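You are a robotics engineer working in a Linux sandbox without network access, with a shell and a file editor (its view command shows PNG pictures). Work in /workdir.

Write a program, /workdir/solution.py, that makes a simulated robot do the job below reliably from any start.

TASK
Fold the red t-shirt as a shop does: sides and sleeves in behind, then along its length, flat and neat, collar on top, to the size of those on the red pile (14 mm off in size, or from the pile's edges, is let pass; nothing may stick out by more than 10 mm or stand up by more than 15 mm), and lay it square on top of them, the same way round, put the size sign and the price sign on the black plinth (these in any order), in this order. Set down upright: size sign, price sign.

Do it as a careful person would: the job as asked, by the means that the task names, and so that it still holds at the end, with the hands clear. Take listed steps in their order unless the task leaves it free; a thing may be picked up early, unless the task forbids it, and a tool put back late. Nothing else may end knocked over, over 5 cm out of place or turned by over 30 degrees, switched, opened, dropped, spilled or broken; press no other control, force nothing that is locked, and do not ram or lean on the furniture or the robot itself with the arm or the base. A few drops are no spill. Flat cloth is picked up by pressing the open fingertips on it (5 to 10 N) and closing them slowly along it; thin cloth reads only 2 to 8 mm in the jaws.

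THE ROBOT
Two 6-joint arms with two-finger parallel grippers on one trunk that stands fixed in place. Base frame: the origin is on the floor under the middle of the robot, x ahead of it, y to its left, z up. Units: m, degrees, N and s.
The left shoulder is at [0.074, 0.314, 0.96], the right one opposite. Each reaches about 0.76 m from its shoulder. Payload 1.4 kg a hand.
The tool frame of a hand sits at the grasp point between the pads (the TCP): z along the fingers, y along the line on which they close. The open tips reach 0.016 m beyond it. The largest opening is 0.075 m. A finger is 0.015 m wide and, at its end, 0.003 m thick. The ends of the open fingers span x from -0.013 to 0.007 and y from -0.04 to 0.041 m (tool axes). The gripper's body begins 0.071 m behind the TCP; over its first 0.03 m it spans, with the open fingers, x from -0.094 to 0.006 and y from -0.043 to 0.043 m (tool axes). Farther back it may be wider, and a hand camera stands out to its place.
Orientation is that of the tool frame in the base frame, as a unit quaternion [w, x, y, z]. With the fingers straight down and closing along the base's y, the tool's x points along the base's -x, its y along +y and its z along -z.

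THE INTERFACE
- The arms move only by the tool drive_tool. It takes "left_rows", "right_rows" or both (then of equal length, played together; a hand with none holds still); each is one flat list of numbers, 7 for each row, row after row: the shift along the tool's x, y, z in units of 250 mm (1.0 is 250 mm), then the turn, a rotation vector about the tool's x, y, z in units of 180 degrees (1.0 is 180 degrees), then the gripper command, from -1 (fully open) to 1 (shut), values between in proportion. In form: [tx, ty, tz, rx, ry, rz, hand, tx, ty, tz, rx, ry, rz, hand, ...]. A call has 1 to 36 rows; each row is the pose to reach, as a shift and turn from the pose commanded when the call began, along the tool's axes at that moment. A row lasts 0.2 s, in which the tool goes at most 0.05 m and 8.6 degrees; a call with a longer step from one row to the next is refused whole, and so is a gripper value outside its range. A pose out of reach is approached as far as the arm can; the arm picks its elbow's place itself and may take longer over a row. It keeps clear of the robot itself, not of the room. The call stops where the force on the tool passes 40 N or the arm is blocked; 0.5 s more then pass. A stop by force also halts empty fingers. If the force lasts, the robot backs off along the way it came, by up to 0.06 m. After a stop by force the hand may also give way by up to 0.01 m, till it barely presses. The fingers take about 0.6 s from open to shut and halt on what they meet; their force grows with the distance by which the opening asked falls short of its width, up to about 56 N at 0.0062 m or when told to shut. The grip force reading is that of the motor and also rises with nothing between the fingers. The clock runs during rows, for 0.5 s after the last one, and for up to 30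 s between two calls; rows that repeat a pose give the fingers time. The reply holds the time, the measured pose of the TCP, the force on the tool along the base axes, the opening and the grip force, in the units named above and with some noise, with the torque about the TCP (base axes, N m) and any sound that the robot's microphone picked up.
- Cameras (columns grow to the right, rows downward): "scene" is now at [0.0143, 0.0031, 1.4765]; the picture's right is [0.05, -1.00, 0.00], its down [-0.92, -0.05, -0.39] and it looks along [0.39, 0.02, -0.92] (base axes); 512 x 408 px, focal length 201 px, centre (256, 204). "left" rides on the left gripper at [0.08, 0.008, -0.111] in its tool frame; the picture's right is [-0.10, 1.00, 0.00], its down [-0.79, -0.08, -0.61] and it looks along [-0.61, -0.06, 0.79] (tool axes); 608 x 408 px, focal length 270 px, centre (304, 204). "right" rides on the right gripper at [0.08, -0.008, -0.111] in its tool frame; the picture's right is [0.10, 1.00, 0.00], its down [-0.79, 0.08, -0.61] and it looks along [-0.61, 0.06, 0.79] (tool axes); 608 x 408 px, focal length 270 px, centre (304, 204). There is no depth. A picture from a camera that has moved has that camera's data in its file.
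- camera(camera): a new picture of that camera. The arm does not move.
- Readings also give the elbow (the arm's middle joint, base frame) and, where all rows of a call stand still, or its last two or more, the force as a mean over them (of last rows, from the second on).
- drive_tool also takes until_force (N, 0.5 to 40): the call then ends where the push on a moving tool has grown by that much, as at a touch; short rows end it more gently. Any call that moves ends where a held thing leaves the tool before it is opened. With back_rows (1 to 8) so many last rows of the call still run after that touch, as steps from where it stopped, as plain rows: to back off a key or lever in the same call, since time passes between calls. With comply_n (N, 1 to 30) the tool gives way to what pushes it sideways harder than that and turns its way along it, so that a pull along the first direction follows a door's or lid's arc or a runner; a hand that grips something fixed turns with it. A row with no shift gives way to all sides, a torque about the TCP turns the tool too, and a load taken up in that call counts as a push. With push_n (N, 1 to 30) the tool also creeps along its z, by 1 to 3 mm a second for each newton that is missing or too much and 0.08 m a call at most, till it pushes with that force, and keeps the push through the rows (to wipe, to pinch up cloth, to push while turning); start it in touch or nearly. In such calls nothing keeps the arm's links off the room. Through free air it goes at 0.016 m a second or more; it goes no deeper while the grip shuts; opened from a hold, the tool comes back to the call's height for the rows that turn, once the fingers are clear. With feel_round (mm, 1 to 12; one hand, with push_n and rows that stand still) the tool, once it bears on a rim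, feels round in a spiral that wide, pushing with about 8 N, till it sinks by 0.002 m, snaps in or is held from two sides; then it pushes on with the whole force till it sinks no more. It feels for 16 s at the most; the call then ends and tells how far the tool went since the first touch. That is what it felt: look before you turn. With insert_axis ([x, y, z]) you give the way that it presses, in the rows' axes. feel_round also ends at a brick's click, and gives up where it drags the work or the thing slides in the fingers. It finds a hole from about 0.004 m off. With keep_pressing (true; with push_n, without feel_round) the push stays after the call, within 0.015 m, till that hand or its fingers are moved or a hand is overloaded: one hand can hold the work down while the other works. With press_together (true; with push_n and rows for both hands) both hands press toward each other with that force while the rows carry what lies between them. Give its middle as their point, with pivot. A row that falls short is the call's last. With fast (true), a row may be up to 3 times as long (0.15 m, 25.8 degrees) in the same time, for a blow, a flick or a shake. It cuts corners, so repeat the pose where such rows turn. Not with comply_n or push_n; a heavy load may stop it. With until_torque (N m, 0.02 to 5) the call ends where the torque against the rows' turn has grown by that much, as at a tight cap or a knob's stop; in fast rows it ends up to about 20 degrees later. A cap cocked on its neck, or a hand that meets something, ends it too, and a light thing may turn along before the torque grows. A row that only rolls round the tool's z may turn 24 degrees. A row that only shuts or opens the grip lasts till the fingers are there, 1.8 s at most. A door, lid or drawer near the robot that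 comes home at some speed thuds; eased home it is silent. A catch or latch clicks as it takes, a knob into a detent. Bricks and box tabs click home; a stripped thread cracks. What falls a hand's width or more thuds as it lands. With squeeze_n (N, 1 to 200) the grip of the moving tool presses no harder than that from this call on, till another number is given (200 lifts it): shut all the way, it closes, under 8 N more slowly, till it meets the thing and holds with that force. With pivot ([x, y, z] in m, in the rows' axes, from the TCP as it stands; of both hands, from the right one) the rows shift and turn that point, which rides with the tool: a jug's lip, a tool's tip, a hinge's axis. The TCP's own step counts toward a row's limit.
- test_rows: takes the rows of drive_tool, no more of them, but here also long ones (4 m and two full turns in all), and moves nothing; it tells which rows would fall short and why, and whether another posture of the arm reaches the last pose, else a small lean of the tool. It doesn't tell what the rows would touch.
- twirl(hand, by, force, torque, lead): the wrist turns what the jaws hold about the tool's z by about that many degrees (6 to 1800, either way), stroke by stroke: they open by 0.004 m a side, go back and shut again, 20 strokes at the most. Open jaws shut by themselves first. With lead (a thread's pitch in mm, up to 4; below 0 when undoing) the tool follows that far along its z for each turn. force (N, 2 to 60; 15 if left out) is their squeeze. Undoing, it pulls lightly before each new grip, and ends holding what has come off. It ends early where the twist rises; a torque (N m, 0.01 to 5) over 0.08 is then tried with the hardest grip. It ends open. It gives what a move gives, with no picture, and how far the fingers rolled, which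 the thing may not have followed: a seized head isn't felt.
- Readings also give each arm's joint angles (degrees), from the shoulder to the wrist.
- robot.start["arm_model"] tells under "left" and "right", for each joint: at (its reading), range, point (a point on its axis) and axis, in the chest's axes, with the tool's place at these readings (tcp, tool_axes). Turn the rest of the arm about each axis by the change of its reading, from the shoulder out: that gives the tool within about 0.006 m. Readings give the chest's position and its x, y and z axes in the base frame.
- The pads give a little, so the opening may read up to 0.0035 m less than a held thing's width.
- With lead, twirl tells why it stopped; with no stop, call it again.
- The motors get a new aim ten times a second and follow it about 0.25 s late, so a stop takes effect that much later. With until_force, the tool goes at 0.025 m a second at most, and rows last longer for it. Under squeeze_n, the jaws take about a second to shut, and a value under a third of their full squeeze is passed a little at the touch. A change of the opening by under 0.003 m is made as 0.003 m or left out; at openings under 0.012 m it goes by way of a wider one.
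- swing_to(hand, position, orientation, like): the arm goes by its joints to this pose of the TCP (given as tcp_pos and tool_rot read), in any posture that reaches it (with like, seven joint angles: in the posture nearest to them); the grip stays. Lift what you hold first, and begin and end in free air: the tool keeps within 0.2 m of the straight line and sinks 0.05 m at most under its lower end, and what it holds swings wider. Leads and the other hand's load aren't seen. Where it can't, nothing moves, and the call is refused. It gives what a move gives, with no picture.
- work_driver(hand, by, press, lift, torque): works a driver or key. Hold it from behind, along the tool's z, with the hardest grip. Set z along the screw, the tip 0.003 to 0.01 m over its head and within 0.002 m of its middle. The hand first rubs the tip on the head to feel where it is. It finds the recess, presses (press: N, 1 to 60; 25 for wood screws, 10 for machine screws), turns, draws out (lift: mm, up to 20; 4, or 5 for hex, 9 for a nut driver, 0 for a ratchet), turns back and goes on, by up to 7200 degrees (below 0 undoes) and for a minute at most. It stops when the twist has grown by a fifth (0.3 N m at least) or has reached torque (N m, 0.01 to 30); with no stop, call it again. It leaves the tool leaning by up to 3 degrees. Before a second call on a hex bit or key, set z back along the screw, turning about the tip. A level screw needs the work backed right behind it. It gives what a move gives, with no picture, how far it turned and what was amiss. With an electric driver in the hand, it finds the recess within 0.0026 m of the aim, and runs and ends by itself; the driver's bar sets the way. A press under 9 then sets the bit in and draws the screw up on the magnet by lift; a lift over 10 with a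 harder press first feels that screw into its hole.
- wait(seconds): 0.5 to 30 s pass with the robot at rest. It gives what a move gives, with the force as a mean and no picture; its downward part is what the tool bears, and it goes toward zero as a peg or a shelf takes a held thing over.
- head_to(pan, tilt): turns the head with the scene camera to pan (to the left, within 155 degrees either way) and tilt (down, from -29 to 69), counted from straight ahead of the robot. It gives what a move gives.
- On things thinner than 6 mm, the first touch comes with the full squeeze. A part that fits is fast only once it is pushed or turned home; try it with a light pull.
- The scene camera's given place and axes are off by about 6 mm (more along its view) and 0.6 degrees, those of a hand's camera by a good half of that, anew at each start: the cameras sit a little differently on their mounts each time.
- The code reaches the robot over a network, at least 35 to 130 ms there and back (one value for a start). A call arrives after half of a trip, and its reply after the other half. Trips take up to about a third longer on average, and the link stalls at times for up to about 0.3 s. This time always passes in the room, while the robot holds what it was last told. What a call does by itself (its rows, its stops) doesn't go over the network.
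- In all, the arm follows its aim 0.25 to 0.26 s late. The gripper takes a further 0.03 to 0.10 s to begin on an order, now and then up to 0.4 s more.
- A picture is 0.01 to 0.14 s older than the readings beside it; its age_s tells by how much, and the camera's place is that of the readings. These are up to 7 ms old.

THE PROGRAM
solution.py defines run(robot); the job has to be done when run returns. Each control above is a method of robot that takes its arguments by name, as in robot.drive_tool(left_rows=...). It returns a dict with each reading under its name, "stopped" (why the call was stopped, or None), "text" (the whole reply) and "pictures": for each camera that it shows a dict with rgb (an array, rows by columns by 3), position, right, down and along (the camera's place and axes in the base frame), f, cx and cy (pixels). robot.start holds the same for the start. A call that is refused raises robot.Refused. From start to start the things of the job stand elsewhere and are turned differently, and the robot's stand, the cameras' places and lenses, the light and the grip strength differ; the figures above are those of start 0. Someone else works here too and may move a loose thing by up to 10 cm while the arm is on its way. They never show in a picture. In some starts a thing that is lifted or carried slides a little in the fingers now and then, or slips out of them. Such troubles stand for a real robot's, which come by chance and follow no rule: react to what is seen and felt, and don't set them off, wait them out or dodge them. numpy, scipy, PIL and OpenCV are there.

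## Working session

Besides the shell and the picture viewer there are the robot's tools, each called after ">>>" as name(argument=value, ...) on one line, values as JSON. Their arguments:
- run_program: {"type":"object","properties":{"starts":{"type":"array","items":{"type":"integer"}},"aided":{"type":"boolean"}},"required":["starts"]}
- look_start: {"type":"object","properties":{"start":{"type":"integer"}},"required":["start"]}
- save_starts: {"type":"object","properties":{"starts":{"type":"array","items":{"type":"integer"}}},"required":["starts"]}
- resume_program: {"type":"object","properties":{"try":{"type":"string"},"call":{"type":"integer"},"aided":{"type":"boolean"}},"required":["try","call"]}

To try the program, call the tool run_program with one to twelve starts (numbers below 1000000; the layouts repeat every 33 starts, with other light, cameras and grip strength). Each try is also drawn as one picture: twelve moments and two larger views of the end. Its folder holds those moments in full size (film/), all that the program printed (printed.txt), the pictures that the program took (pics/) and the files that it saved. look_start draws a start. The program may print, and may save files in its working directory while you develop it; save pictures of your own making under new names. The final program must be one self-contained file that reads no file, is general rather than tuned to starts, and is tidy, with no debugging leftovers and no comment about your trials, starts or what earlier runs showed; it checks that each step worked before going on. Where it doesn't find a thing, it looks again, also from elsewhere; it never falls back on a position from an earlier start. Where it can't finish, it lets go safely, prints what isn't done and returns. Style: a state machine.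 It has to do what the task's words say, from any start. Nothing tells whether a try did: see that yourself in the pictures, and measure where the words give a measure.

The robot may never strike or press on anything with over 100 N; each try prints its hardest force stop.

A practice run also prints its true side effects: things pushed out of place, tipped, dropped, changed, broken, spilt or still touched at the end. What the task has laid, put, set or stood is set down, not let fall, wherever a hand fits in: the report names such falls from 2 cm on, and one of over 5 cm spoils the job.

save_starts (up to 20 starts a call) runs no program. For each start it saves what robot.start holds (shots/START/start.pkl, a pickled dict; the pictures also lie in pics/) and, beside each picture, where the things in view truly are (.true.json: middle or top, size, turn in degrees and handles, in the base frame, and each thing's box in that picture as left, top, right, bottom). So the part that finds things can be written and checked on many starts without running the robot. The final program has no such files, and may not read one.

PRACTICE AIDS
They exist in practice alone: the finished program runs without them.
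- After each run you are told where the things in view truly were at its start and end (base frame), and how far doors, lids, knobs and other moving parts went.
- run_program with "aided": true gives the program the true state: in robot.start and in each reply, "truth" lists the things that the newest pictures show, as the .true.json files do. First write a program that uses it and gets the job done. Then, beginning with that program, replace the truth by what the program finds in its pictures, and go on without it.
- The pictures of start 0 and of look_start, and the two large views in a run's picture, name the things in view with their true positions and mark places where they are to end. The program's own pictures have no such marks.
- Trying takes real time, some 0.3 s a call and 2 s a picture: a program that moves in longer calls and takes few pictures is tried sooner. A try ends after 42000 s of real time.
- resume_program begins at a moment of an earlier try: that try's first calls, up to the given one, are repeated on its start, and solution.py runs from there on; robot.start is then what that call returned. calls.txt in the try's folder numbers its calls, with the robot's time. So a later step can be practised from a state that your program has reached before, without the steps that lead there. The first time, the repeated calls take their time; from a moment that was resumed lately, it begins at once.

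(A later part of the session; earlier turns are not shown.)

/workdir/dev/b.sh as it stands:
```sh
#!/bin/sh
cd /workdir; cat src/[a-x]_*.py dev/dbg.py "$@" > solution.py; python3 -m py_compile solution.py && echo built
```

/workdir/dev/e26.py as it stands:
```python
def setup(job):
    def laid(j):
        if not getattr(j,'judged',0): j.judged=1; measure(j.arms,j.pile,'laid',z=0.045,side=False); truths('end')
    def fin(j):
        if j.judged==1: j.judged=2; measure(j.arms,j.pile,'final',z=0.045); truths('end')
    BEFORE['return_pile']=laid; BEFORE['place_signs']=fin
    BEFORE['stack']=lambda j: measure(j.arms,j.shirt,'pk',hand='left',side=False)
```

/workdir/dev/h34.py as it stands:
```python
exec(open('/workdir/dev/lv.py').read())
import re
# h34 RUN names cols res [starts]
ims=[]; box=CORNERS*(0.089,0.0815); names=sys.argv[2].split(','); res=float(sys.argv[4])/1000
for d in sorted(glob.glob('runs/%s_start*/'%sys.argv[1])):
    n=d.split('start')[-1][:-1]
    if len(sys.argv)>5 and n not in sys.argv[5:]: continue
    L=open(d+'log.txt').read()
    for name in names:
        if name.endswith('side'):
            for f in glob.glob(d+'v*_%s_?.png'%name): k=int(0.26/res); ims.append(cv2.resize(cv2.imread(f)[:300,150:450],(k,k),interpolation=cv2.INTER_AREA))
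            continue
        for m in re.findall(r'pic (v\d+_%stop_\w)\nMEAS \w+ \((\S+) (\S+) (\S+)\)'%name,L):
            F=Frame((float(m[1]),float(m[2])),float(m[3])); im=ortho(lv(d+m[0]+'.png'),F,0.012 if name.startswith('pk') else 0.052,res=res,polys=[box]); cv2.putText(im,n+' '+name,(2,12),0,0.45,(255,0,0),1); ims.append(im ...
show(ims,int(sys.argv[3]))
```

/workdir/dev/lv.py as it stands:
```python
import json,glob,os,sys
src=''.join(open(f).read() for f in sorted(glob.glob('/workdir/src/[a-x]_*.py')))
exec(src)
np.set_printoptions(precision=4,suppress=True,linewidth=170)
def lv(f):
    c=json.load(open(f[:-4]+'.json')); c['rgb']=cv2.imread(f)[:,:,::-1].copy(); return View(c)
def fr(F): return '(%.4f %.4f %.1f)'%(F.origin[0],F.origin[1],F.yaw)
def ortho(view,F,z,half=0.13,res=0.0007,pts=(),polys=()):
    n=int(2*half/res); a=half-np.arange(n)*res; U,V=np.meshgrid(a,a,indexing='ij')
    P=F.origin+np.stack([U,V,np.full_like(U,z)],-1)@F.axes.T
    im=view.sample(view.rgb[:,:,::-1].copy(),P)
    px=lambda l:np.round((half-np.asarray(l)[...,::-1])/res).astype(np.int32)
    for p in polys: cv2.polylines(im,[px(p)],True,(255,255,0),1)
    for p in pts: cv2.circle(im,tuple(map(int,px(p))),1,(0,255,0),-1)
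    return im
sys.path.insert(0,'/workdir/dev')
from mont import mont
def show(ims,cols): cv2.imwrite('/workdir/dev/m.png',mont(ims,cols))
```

>>> run_program(starts=[3042,3063,3129,3107,3080,3133,3052,3155,3059,3011,3127,3003], aided=true)

```text
start 3042: the program ran to its end; ended at 233 s after 132 calls; force stops 0; side effects: none; picture: runs/088_start3042/film.png
truly, at the start (base frame, m): red t-shirt middle [0.447, -0.099, 0.742], its own corners (two of the hem, then the upper outer ends) [[0.254, -0.215, 0.742], [0.279, 0.053, 0.745], [0.555, 0.101, 0.743], [0.515, -0.315, 0.743]], the middle of its top edge [0.608, -0.114, 0.742], 100% lying open; size sign middle [0.339, 0.141, 0.761], turned 160.0 degrees; black plinth top [0.315, -0.44, 0.755], turned -90.0 degrees; price sign middle [0.385, 0.23, 0.761], turned 163.0 degrees; folded red t-shirt middle [0.579, -0.403, 0.77], turned -81.0 degrees; folded red t-shirt middle [0.577, -0.396, 0.75], turned -84.0 degrees
truly, at the end (base frame, m): red t-shirt middle [0.447, -0.099, 0.742], its own corners (two of the hem, then the upper outer ends) [[0.254, -0.215, 0.742], [0.279, 0.053, 0.745], [0.555, 0.101, 0.743], [0.515, -0.315, 0.743]], the middle of its top edge [0.608, -0.114, 0.742], 100% lying open; size sign middle [0.548, 0.359, 0.761], turned -90.0 degrees; black plinth top [0.315, -0.44, 0.755], turned -90.0 degrees; price sign middle [0.308, 0.358, 0.761], turned -180.0 degrees

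start 3063: the program ran to its end; ended at 164 s after 104 calls; force stops 0; side effects: none; picture: runs/088_start3063/film.png
truly, at the start (base frame, m): red t-shirt middle [0.43, 0.1, 0.742], its own corners (two of the hem, then the upper outer ends) [[0.253, -0.042, 0.742], [0.242, 0.227, 0.745], [0.509, 0.312, 0.743], [0.526, -0.105, 0.743]], the middle of its top edge [0.59, 0.106, 0.742], 100% lying open; size sign middle [0.378, 0.377, 0.761], turned -127.0 degrees; black plinth top [0.315, -0.29, 0.755], turned -90.0 degrees; price sign middle [0.451, 0.371, 0.761], turned -50.0 degrees; folded red t-shirt middle [0.523, -0.279, 0.77], turned -107.0 degrees; folded red t-shirt middle [0.52, -0.282, 0.75], turned -109.0 degrees
truly, at the end (base frame, m): red t-shirt middle [0.43, 0.1, 0.742], its own corners (two of the hem, then the upper outer ends) [[0.253, -0.042, 0.742], [0.242, 0.227, 0.745], [0.509, 0.312, 0.743], [0.526, -0.105, 0.743]], the middle of its top edge [0.59, 0.106, 0.742], 100% lying open; size sign middle [0.54, 0.362, 0.761], turned -88.0 degrees; black plinth top [0.315, -0.29, 0.755], turned -90.0 degrees; price sign middle [0.3, 0.361, 0.761], turned 0.0 degrees

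start 3129: the program ran to its end; ended at 171 s after 103 calls; force stops 0; side effects: none; picture: runs/088_start3129/film.png
truly, at the start (base frame, m): red t-shirt middle [0.43, 0.1, 0.742], its own corners (two of the hem, then the upper outer ends) [[0.253, -0.042, 0.742], [0.242, 0.227, 0.745], [0.509, 0.312, 0.743], [0.526, -0.105, 0.743]], the middle of its top edge [0.59, 0.106, 0.742], 100% lying open; size sign middle [0.378, 0.377, 0.761], turned -127.0 degrees; black plinth top [0.315, -0.29, 0.755], turned -90.0 degrees; price sign middle [0.451, 0.371, 0.761], turned -50.0 degrees; folded red t-shirt middle [0.523, -0.279, 0.77], turned -107.0 degrees; folded red t-shirt middle [0.52, -0.282, 0.75], turned -109.0 degrees
truly, at the end (base frame, m): red t-shirt middle [0.43, 0.1, 0.742], its own corners (two of the hem, then the upper outer ends) [[0.253, -0.042, 0.742], [0.242, 0.227, 0.745], [0.509, 0.312, 0.743], [0.526, -0.105, 0.743]], the middle of its top edge [0.59, 0.106, 0.742], 100% lying open; size sign middle [0.539, 0.363, 0.761], turned -88.0 degrees; black plinth top [0.315, -0.29, 0.755], turned -90.0 degrees; price sign middle [0.299, 0.362, 0.761], turned 0.0 degrees

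start 3107: the program ran to its end; ended at 192 s after 121 calls; force stops 0; side effects: none; picture: runs/088_start3107/film.png
truly, at the start (base frame, m): red t-shirt middle [0.512, 0.01, 0.742], its own corners (two of the hem, then the upper outer ends) [[0.347, -0.146, 0.742], [0.315, 0.122, 0.745], [0.573, 0.228, 0.743], [0.624, -0.187, 0.743]], the middle of its top edge [0.671, 0.03, 0.742], 100% lying open; size sign middle [0.466, 0.455, 0.761], turned -97.0 degrees; black plinth top [0.365, -0.34, 0.755], turned -90.0 degrees; price sign middle [0.373, 0.26, 0.761], turned -153.0 degrees; folded red t-shirt middle [0.579, -0.304, 0.77], turned -90.0 degrees; folded red t-shirt middle [0.576, -0.302, 0.75], turned -93.0 degrees
truly, at the end (base frame, m): red t-shirt middle [0.512, 0.01, 0.742], its own corners (two of the hem, then the upper outer ends) [[0.347, -0.146, 0.742], [0.315, 0.122, 0.745], [0.573, 0.228, 0.743], [0.624, -0.187, 0.743]], the middle of its top edge [0.671, 0.03, 0.742], 100% lying open; size sign middle [0.544, 0.35, 0.761], turned -88.0 degrees; black plinth top [0.365, -0.34, 0.755], turned -90.0 degrees; price sign middle [0.331, 0.353, 0.761], turned 180.0 degrees

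start 3080: the program ran to its end; ended at 173 s after 102 calls; force stops 0; side effects: none; picture: runs/088_start3080/film.png
truly, at the start (base frame, m): red t-shirt middle [0.54, 0.092, 0.742], its own corners (two of the hem, then the upper outer ends) [[0.4, -0.086, 0.742], [0.329, 0.173, 0.745], [0.57, 0.317, 0.743], [0.68, -0.087, 0.743]], the middle of its top edge [0.696, 0.134, 0.742], 100% lying open; size sign middle [0.467, 0.385, 0.761], turned 73.0 degrees; black plinth top [0.365, -0.29, 0.755], turned -90.0 degrees; price sign middle [0.544, 0.45, 0.761], turned 165.0 degrees; folded red t-shirt middle [0.57, -0.276, 0.77], turned -86.0 degrees; folded red t-shirt middle [0.569, -0.272, 0.75], turned -89.0 degrees
truly, at the end (base frame, m): red t-shirt middle [0.54, 0.092, 0.742], its own corners (two of the hem, then the upper outer ends) [[0.4, -0.086, 0.742], [0.329, 0.173, 0.745], [0.57, 0.317, 0.743], [0.68, -0.087, 0.743]], the middle of its top edge [0.696, 0.134, 0.742], 100% lying open; size sign middle [0.536, 0.359, 0.761], turned 90.0 degrees; black plinth top [0.365, -0.29, 0.755], turned -90.0 degrees; price sign middle [0.387, 0.629, 0.761], turned -180.0 degrees

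start 3133: the program ran to its end; ended at 197 s after 116 calls; force stops 0; side effects: none; picture: runs/088_start3133/film.png
truly, at the start (base frame, m): red t-shirt middle [0.51, 0.028, 0.742], its own corners (two of the hem, then the upper outer ends) [[0.32, -0.097, 0.742], [0.335, 0.172, 0.745], [0.609, 0.232, 0.743], [0.586, -0.186, 0.743]], the middle of its top edge [0.67, 0.019, 0.742], 100% lying open; size sign middle [0.4, 0.465, 0.761], turned -28.0 degrees; black plinth top [0.365, -0.34, 0.755], turned -90.0 degrees; price sign middle [0.527, 0.283, 0.761], turned 75.0 degrees; folded red t-shirt middle [0.522, -0.304, 0.77], turned -96.0 degrees; folded red t-shirt middle [0.518, -0.306, 0.75], turned -99.0 degrees
truly, at the end (base frame, m): red t-shirt middle [0.51, 0.028, 0.742], its own corners (two of the hem, then the upper outer ends) [[0.32, -0.097, 0.742], [0.335, 0.172, 0.745], [0.609, 0.232, 0.743], [0.586, -0.186, 0.743]], the middle of its top edge [0.67, 0.019, 0.742], 100% lying open; size sign middle [0.342, 0.364, 0.761], turned -89.0 degrees; black plinth top [0.365, -0.34, 0.755], turned -90.0 degrees; price sign middle [0.527, 0.363, 0.761], turned 91.0 degrees

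start 3052: the program ran to its end; ended at 174 s after 115 calls; force stops 0; side effects: none; picture: runs/088_start3052/film.png
truly, at the start (base frame, m): red t-shirt middle [0.521, 0.005, 0.742], its own corners (two of the hem, then the upper outer ends) [[0.341, -0.134, 0.742], [0.336, 0.136, 0.745], [0.604, 0.216, 0.743], [0.613, -0.202, 0.743]], the middle of its top edge [0.681, 0.008, 0.742], 100% lying open; size sign middle [0.439, 0.212, 0.761], turned 163.0 degrees; black plinth top [0.415, -0.34, 0.755], turned -90.0 degrees; price sign middle [0.411, 0.391, 0.761], turned -156.0 degrees; folded red t-shirt middle [0.602, -0.407, 0.77], turned -123.0 degrees; folded red t-shirt middle [0.6, -0.4, 0.75], turned -126.0 degrees
truly, at the end (base frame, m): red t-shirt middle [0.521, 0.005, 0.742], its own corners (two of the hem, then the upper outer ends) [[0.341, -0.134, 0.742], [0.336, 0.136, 0.745], [0.604, 0.216, 0.743], [0.613, -0.202, 0.743]], the middle of its top edge [0.681, 0.008, 0.742], 100% lying open; size sign middle [0.403, 0.529, 0.761], turned -177.0 degrees; black plinth top [0.415, -0.34, 0.755], turned -90.0 degrees; price sign middle [0.39, 0.367, 0.761], turned -179.0 degrees
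2 the sign is no longer under the fingers

start 3155: the program ran to its end; ended at 208 s after 130 calls; force stops 0; side effects: none; picture: runs/088_start3155/film.png
truly, at the start (base frame, m): red t-shirt middle [0.543, -0.04, 0.742], its own corners (two of the hem, then the upper outer ends) [[0.353, -0.165, 0.742], [0.368, 0.104, 0.745], [0.642, 0.164, 0.743], [0.619, -0.254, 0.743]], the middle of its top edge [0.703, -0.049, 0.742], 100% lying open; size sign middle [0.423, 0.208, 0.761], turned -69.0 degrees; black plinth top [0.415, -0.49, 0.755], turned -90.0 degrees; price sign middle [0.506, 0.129, 0.761], turned -42.0 degrees
truly, at the end (base frame, m): red t-shirt middle [0.543, -0.04, 0.742], its own corners (two of the hem, then the upper outer ends) [[0.353, -0.165, 0.742], [0.368, 0.104, 0.745], [0.642, 0.164, 0.743], [0.619, -0.254, 0.743]], the middle of its top edge [0.703, -0.049, 0.742], 100% lying open; size sign middle [0.391, 0.423, 0.761], turned 1.0 degrees; black plinth top [0.415, -0.49, 0.755], turned -90.0 degrees; price sign middle [0.537, 0.425, 0.761], turned 91.0 degrees

start 3059: the program ran to its end; ended at 205 s after 119 calls; force stops 0; side effects: none; picture: runs/088_start3059/film.png
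truly, at the start (base frame, m): red t-shirt middle [0.458, -0.104, 0.742], its own corners (two of the hem, then the upper outer ends) [[0.282, -0.247, 0.742], [0.269, 0.022, 0.745], [0.535, 0.109, 0.743], [0.555, -0.309, 0.743]], the middle of its top edge [0.618, -0.096, 0.742], 100% lying open; size sign middle [0.339, 0.4, 0.761], turned -74.0 degrees; black plinth top [0.265, -0.44, 0.755], turned -90.0 degrees; price sign middle [0.273, 0.266, 0.761], turned -132.0 degrees
truly, at the end (base frame, m): red t-shirt middle [0.458, -0.104, 0.742], its own corners (two of the hem, then the upper outer ends) [[0.282, -0.247, 0.742], [0.269, 0.022, 0.745], [0.535, 0.109, 0.743], [0.555, -0.309, 0.743]], the middle of its top edge [0.618, -0.096, 0.742], 100% lying open; size sign middle [0.29, 0.356, 0.761], turned -90.0 degrees; black plinth top [0.265, -0.44, 0.755], turned -90.0 degrees; price sign middle [0.534, 0.354, 0.761], turned -93.0 degrees; folded red t-shirt middle [0.434, -0.483, 0.77], turned -118.0 degrees; folded red t-shirt middle [0.431, -0.479, 0.75], turned -121.0 degrees

start 3011: the program ran to its end; ended at 222 s after 131 calls; force stops 0; side effects: none; picture: runs/088_start3011/film.png
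truly, at the start (base frame, m): red t-shirt middle [0.545, -0.064, 0.742], its own corners (two of the hem, then the upper outer ends) [[0.355, -0.188, 0.742], [0.371, 0.08, 0.745], [0.644, 0.139, 0.743], [0.62, -0.278, 0.743]], the middle of its top edge [0.705, -0.074, 0.742], 100% lying open; size sign middle [0.438, 0.274, 0.761], turned -99.0 degrees; black plinth top [0.415, -0.44, 0.755], turned -90.0 degrees; price sign middle [0.478, 0.122, 0.761], turned 170.0 degrees
truly, at the end (base frame, m): red t-shirt middle [0.545, -0.064, 0.742], its own corners (two of the hem, then the upper outer ends) [[0.355, -0.188, 0.742], [0.371, 0.08, 0.745], [0.644, 0.139, 0.743], [0.62, -0.278, 0.743]], the middle of its top edge [0.705, -0.074, 0.742], 100% lying open; size sign middle [0.546, 0.368, 0.761], turned -90.0 degrees; black plinth top [0.415, -0.44, 0.755], turned -90.0 degrees; price sign middle [0.546, 0.483, 0.761], turned 90.0 degrees; folded red t-shirt middle [0.567, -0.526, 0.77], turned -110.0 degrees; folded red t-shirt middle [0.564, -0.527, 0.75], turned -113.0 degrees

start 3127: the program ran to its end; ended at 210 s after 132 calls; force stops 0; side effects: none; picture: runs/088_start3127/film.png
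truly, at the start (base frame, m): red t-shirt middle [0.473, -0.074, 0.742], its own corners (two of the hem, then the upper outer ends) [[0.291, -0.209, 0.742], [0.29, 0.06, 0.745], [0.56, 0.135, 0.743], [0.561, -0.283, 0.743]], the middle of its top edge [0.633, -0.074, 0.742], 100% lying open; size sign middle [0.357, 0.118, 0.761], turned -39.0 degrees; black plinth top [0.315, -0.44, 0.755], turned -90.0 degrees; price sign middle [0.593, 0.217, 0.761], turned 30.0 degrees; folded red t-shirt middle [0.498, -0.396, 0.77], turned -60.0 degrees; folded red t-shirt middle [0.492, -0.393, 0.75], turned -63.0 degrees
truly, at the end (base frame, m): red t-shirt middle [0.473, -0.074, 0.742], its own corners (two of the hem, then the upper outer ends) [[0.291, -0.209, 0.742], [0.29, 0.06, 0.745], [0.56, 0.135, 0.743], [0.561, -0.283, 0.743]], the middle of its top edge [0.633, -0.074, 0.742], 100% lying open; size sign middle [0.529, 0.369, 0.761], turned 91.0 degrees; black plinth top [0.315, -0.44, 0.755], turned -90.0 degrees; price sign middle [0.527, 0.484, 0.761], turned -89.0 degrees; folded red t-shirt middle [0.498, -0.396, 0.77], turned -60.0 degrees; folded red t-shirt middle [0.492, -0.393, 0.75], turned -63.0 degrees

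start 3003: the program ran to its end; ended at 187 s after 119 calls; force stops 0; side effects: none; picture: runs/088_start3003/film.png
truly, at the start (base frame, m): red t-shirt middle [0.572, 0.029, 0.742], its own corners (two of the hem, then the upper outer ends) [[0.392, -0.109, 0.742], [0.387, 0.16, 0.745], [0.655, 0.24, 0.743], [0.663, -0.178, 0.743]], the middle of its top edge [0.732, 0.032, 0.742], 100% lying open; size sign middle [0.403, 0.256, 0.761], turned -17.0 degrees; black plinth top [0.415, -0.34, 0.755], turned -90.0 degrees; price sign middle [0.53, 0.432, 0.761], turned -111.0 degrees; folded red t-shirt middle [0.573, -0.278, 0.77], turned -105.0 degrees; folded red t-shirt middle [0.57, -0.282, 0.75], turned -108.0 degrees
truly, at the end (base frame, m): red t-shirt middle [0.572, 0.029, 0.742], its own corners (two of the hem, then the upper outer ends) [[0.392, -0.109, 0.742], [0.387, 0.16, 0.745], [0.655, 0.24, 0.743], [0.663, -0.178, 0.743]], the middle of its top edge [0.732, 0.032, 0.742], 100% lying open; size sign middle [0.541, 0.362, 0.761], turned 90.0 degrees; black plinth top [0.415, -0.34, 0.755], turned -90.0 degrees; price sign middle [0.452, 0.57, 0.761], turned -180.0 degrees
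```

```bash
cd /workdir && ls runs | tail -14 | head -3; cat runs/088_start3052/printed.txt; grep -n -i -E "truth|sign" runs/088_start3052/log.txt | cut -c1-220 | head -30; ls runs/088_start3052/pics | grep png | tail -22 | tr '\n' ' '; cat dev/dbg.py | head -80
```

```text
079_start2357
079_start2364
088_start3003
2 the sign is no longer under the fingers
30:  sign size sign (0.4290 0.2038 -16.7) 0.0 (array([-10.,  -8.]), 0)
32:  sign price sign (0.4013 0.3826 24.8) 0.0 (array([-10.,  -8.]), 1)
35:  sign size sign (0.4340 0.2042 -18.8) 0.0 (array([-5., -8.]), -2)
50:  TRUE clear_room size sign [0.511, 0.429, 0.761] -179.0 0
51:  TRUE clear_room price sign [0.411, 0.391, 0.761] -156.0 0
54:  sign size sign (0.4997 0.4194 2.5) 0.0 (array([-11., -10.]), 2)
56:  sign price sign (0.4018 0.3827 24.6) 0.0 (array([-9., -8.]), 1)
58:  TRUE clear_room size sign [0.511, 0.429, 0.761] -179.0 0
59:  TRUE clear_room price sign [0.411, 0.391, 0.761] -156.0 0
62:  sign size sign (0.4993 0.4193 1.9) 0.0 (array([-12., -10.]), 1)
64:  sign price sign (0.4017 0.3828 24.7) 0.0 (array([-9., -8.]), 1)
67:  sign size sign (0.5109 0.4194 -0.4) 0.0 (array([ -0., -10.]), -1)
82:  sign size sign (0.3770 0.5684 3.6) 0.0 (array([-10., -10.]), 2)
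84:  sign price sign (0.4014 0.3826 25.1) 0.0 (array([-10.,  -8.]), 1)
87:  sign price sign (0.4105 0.3835 21.2) 0.0 (array([-1., -8.]), -3)
102:  sign size sign (0.3767 0.5683 3.8) 0.0 (array([-10., -10.]), 2)
104:  sign price sign (0.5251 0.5095 -90.0) 0.0 (array([-10.,  -9.]), -2)
107:  sign size sign (0.3912 0.5678 0.0) 0.0 (array([ 3., -5.]), -2)
112:PRINT 2 the sign is no longer under the fingers
119:  TRUE place_signs shirt [0.521, 0.005, 0.742] top 0.749 own [[0.341, -0.134, 0.742], [0.336, 0.136, 0.745]] neck [0.681, 0.008, 0.742]
120:  TRUE place_signs size sign [0.403, 0.529, 0.761] -177.0 0
121:  TRUE place_signs price sign [0.535, 0.519, 0.761] 92.0 0
122:  TRUE place_signs T [0.602, -0.407, 0.77] -123.0 0
123:  TRUE place_signs B [0.6, -0.4, 0.75] -126.0 0
125:  sign size sign (0.3927 0.5204 3.3) 0.0 (array([-10.,  -9.]), 0)
127:  sign price sign (0.5250 0.5096 -89.5) 0.0 (array([-10.,  -9.]), -2)
130:  sign price sign (0.5393 0.5083 89.9) 0.0 (array([  4., -11.]), -2)
055_scene.png 057_left.png 060_left.png 072_scene.png 073_scene.png 074_scene.png 075_scene.png 077_left.png 079_left.png 091_scene.png 092_scene.png 094_left.png 096_left.png 108_scene.png 109_scene.png 111_left.png 113_left.png 121_scene.png 122_scene.png 123_scene.png 125_left.png 127_left.png 
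# ======== development aids
import time, json, os, glob, traceback
np.set_printoptions(precision=4,suppress=True,linewidth=170)
T0=time.time()
LOG=open('log.txt','w',buffering=1)
def log(*a): LOG.write(' '.join(str(x) for x in a)+'\n')
_print=print
def print(*a): _print(*a); log('PRINT',*a)
_play=Arms.play
NC=[0]; TEXT=[]; LT=[0]; TRUTH={}
class Spy:
    def __init__(s,r): s.r=r
    def __getattr__(s,k):
        f=getattr(s.r,k)
        if k in('start','Refused'): return f
        def g(**kw):
            NC[0]+=1; r=f(**kw); LT[0]=r.get('t',LT[0])
            for t in r.get('truth') or []:
                n=t['name']+('' if 'folded' not in t['name'] else 'T' if t['centre'][2]>0.76 else 'B'); TRUTH[n]=t
            if k=='drive_tool': TEXT.append(r['text'])
            return r
        return g
_init=Arms.__init__
def init(self,robot): _init(self,Spy(robot))
Arms.__init__=init
def play(self,rows,**o):
    TEXT.clear(); ok=_play(self,rows,**o); l=self.reading
    extra=[x[:250] for x in '\n'.join(TEXT).split('\n') if x and not x.startswith(('left_','right_','chest','head','t:','left joints','right joints'))]
    for hand,rr in rows.items():
        want=rr[-1][0]; tip,R=self.tip(hand)
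        log(f"  #{NC[0]} t={l['t']} {hand[0]} n={len(rr)} tip={((tip-UP*TABLE)*1000).round(1)} d={((self.read_pose(hand)[0]-want)*1000).round(0)} z={R[:,2].round(2)} F={l[hand+'_force']} w={l[hand+'_gripper_width']*1000:.1f} gf={l[hand+'_finger_force']} wall={time.time()-T0:.0f}",o or '',extra or '','' if ok else 'NOTOK')
    return ok
Arms.play=play
NS=[0]; STATE=['']
def snap(arms,cam,name):
    v=arms.calibration.view(*arms.shot(cam)); keep(v,cam,name); return v
def keep(v,cam,name):
    NS[0]+=1; f='v%02d_%s_%s'%(NS[0],name,cam[0]); cv2.imwrite(f+'.png',v.rgb[:,:,::-1])
    json.dump(dict(position=v.origin.tolist(),right=v.axes[:,0].tolist(),down=v.axes[:,1].tolist(),along=v.axes[:,2].tolist(),f=v.focal,cx=v.centre[0]+.5,cy=v.centre[1]+.5),open(f+'.json','w'))
    log('  pic',f)
Arms.look=lambda self,cam: snap(self,cam,STATE[0])
def fr(F): return '(%.4f %.4f %.1f)'%(F.origin[0],F.origin[1],F.yaw)
def number(): return int(os.getcwd().split('start')[-1])
def counter():
    try: k=int(open('/workdir/dev/counter').read())
    except Exception: k=0
    open('/workdir/dev/counter','w').write(str(k+1)); return k
def profile(view,shirt,name):
    l=shirt.local(view.lift(view.cloth_edges(),0.005)); out=[]
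    for s in (1,-1):
        row=[]
        for u in (0.02,0.07,0.12,0.17,0.22,0.27,0.31):
            m=(np.abs(l[:,0]-u)<0.012)&(l[:,1]*s>0.04)&(l[:,1]*s<0.16)
            row.append(np.median(l[m,1]*s)*1000 if m.sum()>2 else np.nan)
        out.append(row)
    out=np.array(out); f=lambda r:' '.join('%4.0f'%x for x in r)
    log('  PROF %-14s'%name,'L',f(out[0]),'| R',f(out[1]),'| W',f(out.sum(0)))
def overhead(arms,hand,point,dist=0.33):
    best=None
    for yaw in range(-120,121,15):
      for tilt in range(-10,46,5):
        rot=attitude(yaw,tilt); ray=rot@unit(vec(-0.42,0,0.9)); cam=point-ray*dist; pos=cam-rot@HAND_CAMERA
        P=Posture(hand,pos,rot)
        if P.reachable(0.022) and np.all(np.abs(P.joints)<(135,107,163,79,70,108)) and (best is None or ray[2]<best[0]): best=(ray[2],pos+rot@TIP,rot)
    arms.travel(hand,best[1],best[2],FULL_OPEN)
def measure(arms,F,name,hand='right',z=0.0,side=True,dist=0.33):
    overhead(arms,hand,F.at(0,0,z),dist)
    v=snap(arms,hand,name+'top'); l=F.local(v.lift(v.cloth_edges(),z+0.01)); l=l[np.abs(l).max(1)<0.125]
    if len(l)>5: log('MEAS',name,fr(F),'u',np.percentile(l[:,0]*1000,(0.3,99.7)).round(),'v',np.percentile(l[:,1]*1000,(0.3,99.7)).round(),'size',np.diff(np.percentile(l*1000,(0.3,99.7),axis=0),axis=0).round())
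    if side:
        a=bearing(F.origin-arm_base(hand)); t=F.at(0,0,z+0.08)-turn("z",a)[:,0]*0.15; arms.travel(hand,t,lean_to_reach(hand,t,attitude(a,45)),FULL_OPEN); snap(arms,hand,name+'side')
    arms.park(hand)
def truths(tag):
    for n,t in TRUTH.items():
        if n=='red t-shirt': log('  TRUE',tag,'shirt',t['centre'],'top',t['top_z'],'own',t['own_corners'][:2],'neck',t['neck'])
        elif 'folded' in n and tag in('line_up','fetch_pile','stack','return_pile','place_signs','end'): log('  TRUE',tag,n[-1],t['centre'],t['yaw'],t['tilt'])
        elif 'sign' in n and tag in('clear_room','place_signs','end'): log('  TRUE',tag,n,t['centre'],t['yaw'],t['tilt'])
def enc(x):
    if isinstance(x,Frame): return dict(F=[*x.origin[:2],x.yaw])
```

```bash
cd /workdir && cat dev/h53.py && timeout 500 python3 dev/h53.py 070 2>&1 | tail -30
```

```text
exec(open('/workdir/dev/lv.py').read())
def dec(x):
    if isinstance(x,list): return [dec(v) for v in x]
    if isinstance(x,dict): return Frame(x['F'][:2],x['F'][2]) if 'F' in x else np.array(x['A']) if 'A' in x else {k:dec(v) for k,v in x['D'].items()}
    return x
import re
if __name__=='__main__':
  for d in sorted(glob.glob('runs/%s_start*'%sys.argv[1])):
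    try: J=json.load(open(d+'/states.json'))[-1]['job']
    except: continue
    table,plinth=dec(J['table']),dec(J['plinth']); L=open(d+'/log.txt').read(); o=''
    P=re.findall(r'pic (v\d+_place_signs_r)\n(?:  sign (\w+ sign))?',L); name=None
    for f,n in P:
        if n: name=n; continue
        v=lv(d+'/'+f+'.png'); m=[fit_sign(v,table,plinth,name,SIGN_SIZE[k])[0] for k in ([0,1,2],[2,1,0],[0,2,1])]
        o+=' | %s %s r=%.2f'%(name[0],np.round(m,3),m[0]/min(m[1:]))
    print(d[-4:],o)
2310  | s [0.005 0.016 0.25 ] r=0.32 | p [0.005 0.013 0.25 ] r=0.42
2314  | p [0.006 0.013 0.25 ] r=0.51 | s [0.006 0.034 0.244] r=0.16
2318  | s [0.004 0.023 0.25 ] r=0.16 | p [0.004 0.015 0.25 ] r=0.29
2323  | s [0.008 0.015 0.25 ] r=0.55 | p [0.008 0.009 0.25 ] r=0.93
2324  | p [0.004 0.014 0.25 ] r=0.32 | s [0.005 0.019 0.149] r=0.29
2330  | s [0.005 0.015 0.25 ] r=0.32 | p [0.008 0.011 0.25 ] r=0.71
2331  | s [0.006 0.016 0.25 ] r=0.38 | p [0.007 0.01  0.25 ] r=0.76
2332  | s [0.007 0.013 0.25 ] r=0.55 | p [0.019 0.011 0.25 ] r=1.77
2334  | p [0.008 0.011 0.25 ] r=0.71 | s [0.007 0.02  0.25 ] r=0.36
2335  | s [0.008 0.012 0.25 ] r=0.65 | p [0.009 0.012 0.25 ] r=0.79
2338  | p [0.004 0.015 0.25 ] r=0.27 | s [0.017 0.056 0.25 ] r=0.30
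2341  | p [0.009 0.008 0.25 ] r=1.15 | s [0.005 0.017 0.25 ] r=0.31
```

```bash
cd /workdir && dev/b.sh dev/e26.py
```

```text
built
```

>>> run_program(starts=[3042,3063,3107,3080,3133,3052,3155,3059,3011,3127,3003,3139], aided=true)

```text
start 3042: the program ran to its end; ended at 664 s after 318 calls; force stops 0; side effects: none; picture: runs/089_start3042/film.png
truly, at the start (base frame, m): red t-shirt middle [0.447, -0.099, 0.742], its own corners (two of the hem, then the upper outer ends) [[0.254, -0.215, 0.742], [0.279, 0.053, 0.745], [0.555, 0.101, 0.743], [0.515, -0.315, 0.743]], the middle of its top edge [0.608, -0.114, 0.742], 100% lying open; size sign middle [0.339, 0.141, 0.761], turned 160.0 degrees; black plinth top [0.315, -0.44, 0.755], turned -90.0 degrees; price sign middle [0.385, 0.23, 0.761], turned 163.0 degrees; folded red t-shirt middle [0.579, -0.403, 0.77], turned -81.0 degrees; folded red t-shirt middle [0.577, -0.396, 0.75], turned -84.0 degrees
truly, at the end (base frame, m): red t-shirt middle [0.569, -0.396, 0.791], its own corners (two of the hem, then the upper outer ends) [[0.632, -0.38, 0.79], [0.639, -0.438, 0.79], [0.595, -0.351, 0.794], [0.575, -0.432, 0.787]], the middle of its top edge [0.661, -0.39, 0.781], 30% lying open; size sign middle [0.315, -0.397, 0.776], turned 91.0 degrees; black plinth top [0.315, -0.44, 0.755], turned -90.0 degrees; price sign middle [0.316, -0.482, 0.776], turned 91.0 degrees
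The job is done.

start 3063: the program ran to its end; ended at 587 s after 290 calls; force stops 0; side effects: none; picture: runs/089_start3063/film.png
truly, at the start (base frame, m): red t-shirt middle [0.43, 0.1, 0.742], its own corners (two of the hem, then the upper outer ends) [[0.253, -0.042, 0.742], [0.242, 0.227, 0.745], [0.509, 0.312, 0.743], [0.526, -0.105, 0.743]], the middle of its top edge [0.59, 0.106, 0.742], 100% lying open; size sign middle [0.378, 0.377, 0.761], turned -127.0 degrees; black plinth top [0.315, -0.29, 0.755], turned -90.0 degrees; price sign middle [0.451, 0.371, 0.761], turned -50.0 degrees; folded red t-shirt middle [0.523, -0.279, 0.77], turned -107.0 degrees; folded red t-shirt middle [0.52, -0.282, 0.75], turned -109.0 degrees
truly, at the end (base frame, m): red t-shirt middle [0.499, -0.263, 0.791], its own corners (two of the hem, then the upper outer ends) [[0.559, -0.274, 0.79], [0.538, -0.323, 0.79], [0.542, -0.239, 0.794], [0.489, -0.291, 0.785]], the middle of its top edge [0.582, -0.305, 0.78], 30% lying open; size sign middle [0.316, -0.253, 0.776], turned 91.0 degrees; black plinth top [0.315, -0.29, 0.755], turned -90.0 degrees; price sign middle [0.317, -0.334, 0.776], turned -89.0 degrees
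place_signs: the sign is no longer under the fingers
The job is done.

start 3107: the program ran to its end; ended at 619 s after 314 calls; force stops 0; side effects: none; picture: runs/089_start3107/film.png
truly, at the start (base frame, m): red t-shirt middle [0.512, 0.01, 0.742], its own corners (two of the hem, then the upper outer ends) [[0.347, -0.146, 0.742], [0.315, 0.122, 0.745], [0.573, 0.228, 0.743], [0.624, -0.187, 0.743]], the middle of its top edge [0.671, 0.03, 0.742], 100% lying open; size sign middle [0.466, 0.455, 0.761], turned -97.0 degrees; black plinth top [0.365, -0.34, 0.755], turned -90.0 degrees; price sign middle [0.373, 0.26, 0.761], turned -153.0 degrees; folded red t-shirt middle [0.579, -0.304, 0.77], turned -90.0 degrees; folded red t-shirt middle [0.576, -0.302, 0.75], turned -93.0 degrees
truly, at the end (base frame, m): red t-shirt middle [0.558, -0.306, 0.792], its own corners (two of the hem, then the upper outer ends) [[0.607, -0.304, 0.793], [0.617, -0.328, 0.791], [0.587, -0.267, 0.795], [0.563, -0.325, 0.785]], the middle of its top edge [0.641, -0.311, 0.782], 27% lying open; size sign middle [0.361, -0.297, 0.776], turned 90.0 degrees; black plinth top [0.365, -0.34, 0.755], turned -90.0 degrees; price sign middle [0.361, -0.382, 0.776], turned 89.0 degrees
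place_signs: the sign is no longer under the fingers
The job is done.

start 3080: the program ran to its end; ended at 586 s after 275 calls; force stops 0; side effects: none; picture: runs/089_start3080/film.png
truly, at the start (base frame, m): red t-shirt middle [0.54, 0.092, 0.742], its own corners (two of the hem, then the upper outer ends) [[0.4, -0.086, 0.742], [0.329, 0.173, 0.745], [0.57, 0.317, 0.743], [0.68, -0.087, 0.743]], the middle of its top edge [0.696, 0.134, 0.742], 100% lying open; size sign middle [0.467, 0.385, 0.761], turned 73.0 degrees; black plinth top [0.365, -0.29, 0.755], turned -90.0 degrees; price sign middle [0.544, 0.45, 0.761], turned 165.0 degrees; folded red t-shirt middle [0.57, -0.276, 0.77], turned -86.0 degrees; folded red t-shirt middle [0.569, -0.272, 0.75], turned -89.0 degrees
truly, at the end (base frame, m): red t-shirt middle [0.543, -0.275, 0.791], its own corners (two of the hem, then the upper outer ends) [[0.611, -0.257, 0.79], [0.617, -0.313, 0.791], [0.568, -0.239, 0.794], [0.551, -0.297, 0.785]], the middle of its top edge [0.632, -0.272, 0.782], 29% lying open; size sign middle [0.36, -0.334, 0.776], turned -89.0 degrees; black plinth top [0.365, -0.29, 0.755], turned -90.0 degrees; price sign middle [0.359, -0.248, 0.776], turned 90.0 degrees
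The job is done.

start 3133: the program ran to its end; ended at 618 s after 300 calls; force stops 0; side effects: none; picture: runs/089_start3133/film.png
truly, at the start (base frame, m): red t-shirt middle [0.51, 0.028, 0.742], its own corners (two of the hem, then the upper outer ends) [[0.32, -0.097, 0.742], [0.335, 0.172, 0.745], [0.609, 0.232, 0.743], [0.586, -0.186, 0.743]], the middle of its top edge [0.67, 0.019, 0.742], 100% lying open; size sign middle [0.4, 0.465, 0.761], turned -28.0 degrees; black plinth top [0.365, -0.34, 0.755], turned -90.0 degrees; price sign middle [0.527, 0.283, 0.761], turned 75.0 degrees; folded red t-shirt middle [0.522, -0.304, 0.77], turned -96.0 degrees; folded red t-shirt middle [0.518, -0.306, 0.75], turned -99.0 degrees
truly, at the end (base frame, m): red t-shirt middle [0.507, -0.291, 0.791], its own corners (two of the hem, then the upper outer ends) [[0.573, -0.29, 0.791], [0.551, -0.322, 0.79], [0.526, -0.237, 0.796], [0.519, -0.327, 0.785]], the middle of its top edge [0.591, -0.311, 0.782], 28% lying open; size sign middle [0.367, -0.292, 0.776], turned -91.0 degrees; black plinth top [0.365, -0.34, 0.755], turned -90.0 degrees; price sign middle [0.369, -0.377, 0.776], turned -89.0 degrees
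The job is done.

start 3052: the program ran to its end; ended at 628 s after 306 calls; force stops 0; side effects: none; picture: runs/089_start3052/film.png
truly, at the start (base frame, m): red t-shirt middle [0.521, 0.005, 0.742], its own corners (two of the hem, then the upper outer ends) [[0.341, -0.134, 0.742], [0.336, 0.136, 0.745], [0.604, 0.216, 0.743], [0.613, -0.202, 0.743]], the middle of its top edge [0.681, 0.008, 0.742], 100% lying open; size sign middle [0.439, 0.212, 0.761], turned 163.0 degrees; black plinth top [0.415, -0.34, 0.755], turned -90.0 degrees; price sign middle [0.411, 0.391, 0.761], turned -156.0 degrees; folded red t-shirt middle [0.602, -0.407, 0.77], turned -123.0 degrees; folded red t-shirt middle [0.6, -0.4, 0.75], turned -126.0 degrees
truly, at the end (base frame, m): red t-shirt middle [0.593, -0.385, 0.792], its own corners (two of the hem, then the upper outer ends) [[0.648, -0.431, 0.793], [0.62, -0.441, 0.792], [0.626, -0.385, 0.793], [0.576, -0.426, 0.789]], the middle of its top edge [0.657, -0.438, 0.788], 28% lying open; size sign middle [0.422, -0.3, 0.776], turned 88.0 degrees; black plinth top [0.415, -0.34, 0.755], turned -90.0 degrees; price sign middle [0.422, -0.388, 0.776], turned 93.0 degrees
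The job is done.

start 3155: the program ran to its end; ended at 713 s after 337 calls; force stops 0; side effects: none; picture: runs/089_start3155/film.png
truly, at the start (base frame, m): red t-shirt middle [0.543, -0.04, 0.742], its own corners (two of the hem, then the upper outer ends) [[0.353, -0.165, 0.742], [0.368, 0.104, 0.745], [0.642, 0.164, 0.743], [0.619, -0.254, 0.743]], the middle of its top edge [0.703, -0.049, 0.742], 100% lying open; size sign middle [0.423, 0.208, 0.761], turned -69.0 degrees; black plinth top [0.415, -0.49, 0.755], turned -90.0 degrees; price sign middle [0.506, 0.129, 0.761], turned -42.0 degrees
truly, at the end (base frame, m): red t-shirt middle [0.68, -0.445, 0.791], its own corners (two of the hem, then the upper outer ends) [[0.75, -0.438, 0.791], [0.739, -0.486, 0.79], [0.714, -0.41, 0.794], [0.695, -0.477, 0.787]], the middle of its top edge [0.762, -0.456, 0.782], 29% lying open; size sign middle [0.409, -0.448, 0.776], turned -89.0 degrees; black plinth top [0.415, -0.49, 0.755], turned -90.0 degrees; price sign middle [0.41, -0.532, 0.776], turned -90.0 degrees
The job is done.

start 3059: the program ran to its end; ended at 692 s after 335 calls; force stops 0; side effects: none; picture: runs/089_start3059/film.png
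truly, at the start (base frame, m): red t-shirt middle [0.458, -0.104, 0.742], its own corners (two of the hem, then the upper outer ends) [[0.282, -0.247, 0.742], [0.269, 0.022, 0.745], [0.535, 0.109, 0.743], [0.555, -0.309, 0.743]], the middle of its top edge [0.618, -0.096, 0.742], 100% lying open; size sign middle [0.339, 0.4, 0.761], turned -74.0 degrees; black plinth top [0.265, -0.44, 0.755], turned -90.0 degrees; price sign middle [0.273, 0.266, 0.761], turned -132.0 degrees
truly, at the end (base frame, m): red t-shirt middle [0.393, -0.464, 0.791], its own corners (two of the hem, then the upper outer ends) [[0.458, -0.485, 0.791], [0.441, -0.503, 0.789], [0.425, -0.426, 0.795], [0.39, -0.494, 0.789]], the middle of its top edge [0.47, -0.508, 0.782], 28% lying open; size sign middle [0.262, -0.394, 0.776], turned -91.0 degrees; black plinth top [0.265, -0.44, 0.755], turned -90.0 degrees; price sign middle [0.251, -0.479, 0.776], turned 89.0 degrees; folded red t-shirt middle [0.407, -0.474, 0.77], turned -116.0 degrees; folded red t-shirt middle [0.404, -0.481, 0.75], turned -113.0 degrees
place_signs: the sign is no longer under the fingers
The job is done.

start 3011: the program ran to its end; ended at 739 s after 342 calls; force stops 0; side effects: none; picture: runs/089_start3011/film.png
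truly, at the start (base frame, m): red t-shirt middle [0.545, -0.064, 0.742], its own corners (two of the hem, then the upper outer ends) [[0.355, -0.188, 0.742], [0.371, 0.08, 0.745], [0.644, 0.139, 0.743], [0.62, -0.278, 0.743]], the middle of its top edge [0.705, -0.074, 0.742], 100% lying open; size sign middle [0.438, 0.274, 0.761], turned -99.0 degrees; black plinth top [0.415, -0.44, 0.755], turned -90.0 degrees; price sign middle [0.478, 0.122, 0.761], turned 170.0 degrees
truly, at the end (base frame, m): red t-shirt middle [0.566, -0.521, 0.791], its own corners (two of the hem, then the upper outer ends) [[0.626, -0.535, 0.791], [0.61, -0.583, 0.789], [0.598, -0.493, 0.794], [0.571, -0.546, 0.785]], the middle of its top edge [0.65, -0.555, 0.782], 30% lying open; size sign middle [0.424, -0.484, 0.776], turned 90.0 degrees; black plinth top [0.415, -0.44, 0.755], turned -90.0 degrees; price sign middle [0.423, -0.4, 0.776], turned 90.0 degrees; folded red t-shirt middle [0.571, -0.526, 0.77], turned -111.0 degrees; folded red t-shirt middle [0.566, -0.536, 0.75], turned -109.0 degrees
The job is done.

start 3127: the program ran to its end; ended at 644 s after 320 calls; force stops 0; side effects: none; picture: runs/089_start3127/film.png
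truly, at the start (base frame, m): red t-shirt middle [0.473, -0.074, 0.742], its own corners (two of the hem, then the upper outer ends) [[0.291, -0.209, 0.742], [0.29, 0.06, 0.745], [0.56, 0.135, 0.743], [0.561, -0.283, 0.743]], the middle of its top edge [0.633, -0.074, 0.742], 100% lying open; size sign middle [0.357, 0.118, 0.761], turned -39.0 degrees; black plinth top [0.315, -0.44, 0.755], turned -90.0 degrees; price sign middle [0.593, 0.217, 0.761], turned 30.0 degrees; folded red t-shirt middle [0.498, -0.396, 0.77], turned -60.0 degrees; folded red t-shirt middle [0.492, -0.393, 0.75], turned -63.0 degrees
truly, at the end (base frame, m): red t-shirt middle [0.498, -0.396, 0.791], its own corners (two of the hem, then the upper outer ends) [[0.561, -0.365, 0.793], [0.565, -0.413, 0.789], [0.509, -0.354, 0.794], [0.516, -0.429, 0.787]], the middle of its top edge [0.586, -0.367, 0.789], 30% lying open; size sign middle [0.321, -0.485, 0.776], turned -90.0 degrees; black plinth top [0.315, -0.44, 0.755], turned -90.0 degrees; price sign middle [0.32, -0.399, 0.776], turned -89.0 degrees; folded red t-shirt middle [0.504, -0.394, 0.77], turned -78.0 degrees; folded red t-shirt middle [0.502, -0.392, 0.75], turned -76.0 degrees
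The job is done.

start 3003: the program ran to its end; ended at 605 s after 294 calls; force stops 0; side effects: none; picture: runs/089_start3003/film.png
truly, at the start (base frame, m): red t-shirt middle [0.572, 0.029, 0.742], its own corners (two of the hem, then the upper outer ends) [[0.392, -0.109, 0.742], [0.387, 0.16, 0.745], [0.655, 0.24, 0.743], [0.663, -0.178, 0.743]], the middle of its top edge [0.732, 0.032, 0.742], 100% lying open; size sign middle [0.403, 0.256, 0.761], turned -17.0 degrees; black plinth top [0.415, -0.34, 0.755], turned -90.0 degrees; price sign middle [0.53, 0.432, 0.761], turned -111.0 degrees; folded red t-shirt middle [0.573, -0.278, 0.77], turned -105.0 degrees; folded red t-shirt middle [0.57, -0.282, 0.75], turned -108.0 degrees
truly, at the end (base frame, m): red t-shirt middle [0.55, -0.267, 0.791], its own corners (two of the hem, then the upper outer ends) [[0.614, -0.261, 0.789], [0.606, -0.319, 0.791], [0.59, -0.239, 0.794], [0.543, -0.306, 0.788]], the middle of its top edge [0.631, -0.297, 0.782], 28% lying open; size sign middle [0.415, -0.385, 0.776], turned -92.0 degrees; black plinth top [0.415, -0.34, 0.755], turned -90.0 degrees; price sign middle [0.405, -0.298, 0.776], turned 91.0 degrees
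The job is done.

start 3139: the program ran to its end; ended at 580 s after 294 calls; force stops 0; side effects: none; picture: runs/089_start3139/film.png
truly, at the start (base frame, m): red t-shirt middle [0.548, 0.011, 0.742], its own corners (two of the hem, then the upper outer ends) [[0.374, -0.135, 0.742], [0.358, 0.134, 0.745], [0.622, 0.225, 0.743], [0.649, -0.191, 0.743]], the middle of its top edge [0.708, 0.021, 0.742], 100% lying open; size sign middle [0.422, 0.242, 0.761], turned 159.0 degrees; black plinth top [0.365, -0.34, 0.755], turned -90.0 degrees; price sign middle [0.643, 0.322, 0.761], turned -140.0 degrees; folded red t-shirt middle [0.58, -0.283, 0.77], turned -81.0 degrees; folded red t-shirt middle [0.577, -0.275, 0.75], turned -83.0 degrees
truly, at the end (base frame, m): red t-shirt middle [0.573, -0.282, 0.791], its own corners (two of the hem, then the upper outer ends) [[0.625, -0.272, 0.788], [0.642, -0.31, 0.79], [0.584, -0.231, 0.795], [0.602, -0.306, 0.785]], the middle of its top edge [0.664, -0.28, 0.782], 29% lying open; size sign middle [0.356, -0.302, 0.776], turned 88.0 degrees; black plinth top [0.365, -0.34, 0.755], turned -90.0 degrees; price sign middle [0.354, -0.389, 0.776], turned 89.0 degrees
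The job is done.
```

```bash
cd /workdir && for n in 3063 3107 3059; do echo == $n; grep -E "^  sign|PRINT|TRUE place_signs (size|price)" runs/089_start$n/log.txt | grep -B3 -A4 "no longer" | cut -c1-120; done; python3 dev/h34.py 089 pk,final 6 0.8
```

```text
== 3063
  sign price sign (0.4539 0.3677 -50.5) 0.0 (array([ 7., 17.]), 1)
  TRUE place_signs size sign [0.378, 0.377, 0.761] -127.0 0
  TRUE place_signs price sign [0.436, 0.301, 0.761] -51.0 0
PRINT place_signs: the sign is no longer under the fingers
  sign size sign (0.3783 0.3734 53.7) 0.0 (array([ 0., -4.]), 1)
  sign price sign (0.4362 0.2981 -52.0) 0.0 (array([ 0., -3.]), -1)
  sign price sign (0.4376 0.2985 -51.7) 0.0 (array([ 2., -3.]), -1)
  TRUE place_signs size sign [0.378, 0.377, 0.761] -127.0 0
== 3107
  sign size sign (0.4574 0.4607 82.8) 0.0 (array([22., -5.]), 1)
  TRUE place_signs size sign [0.389, 0.483, 0.761] -99.0 0
  TRUE place_signs price sign [0.361, -0.382, 0.776] 89.0 0
PRINT place_signs: the sign is no longer under the fingers
  sign size sign (0.3870 0.4894 81.0) 0.0 (array([-2.,  6.]), 0)
  sign price sign (0.3619 -0.3808 90.0) 0.015 (array([1., 1.]), 1)
  sign size sign (0.3822 0.4881 81.1) 0.0 (array([-7.,  5.]), 0)
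  TRUE place_signs size sign [0.367, -0.003, 0.761] -180.0 0
== 3059
  sign price sign (0.4804 0.3868 0.5) 0.0 (array([ 2., 40.]), -1)
  TRUE place_signs size sign [0.339, 0.4, 0.761] -74.0 0
  TRUE place_signs price sign [0.48, 0.294, 0.761] -176.0 0
PRINT place_signs: the sign is no longer under the fingers
  sign size sign (0.3471 0.4004 -75.9) 0.0 (array([8., 0.]), -2)
  sign price sign (0.4882 0.2957 5.8) 0.0 (array([8., 2.]), 2)
  sign price sign (0.4857 0.3009 3.7) 0.0 (array([6., 7.]), 0)
  TRUE place_signs size sign [0.339, 0.4, 0.761] -74.0 0
```

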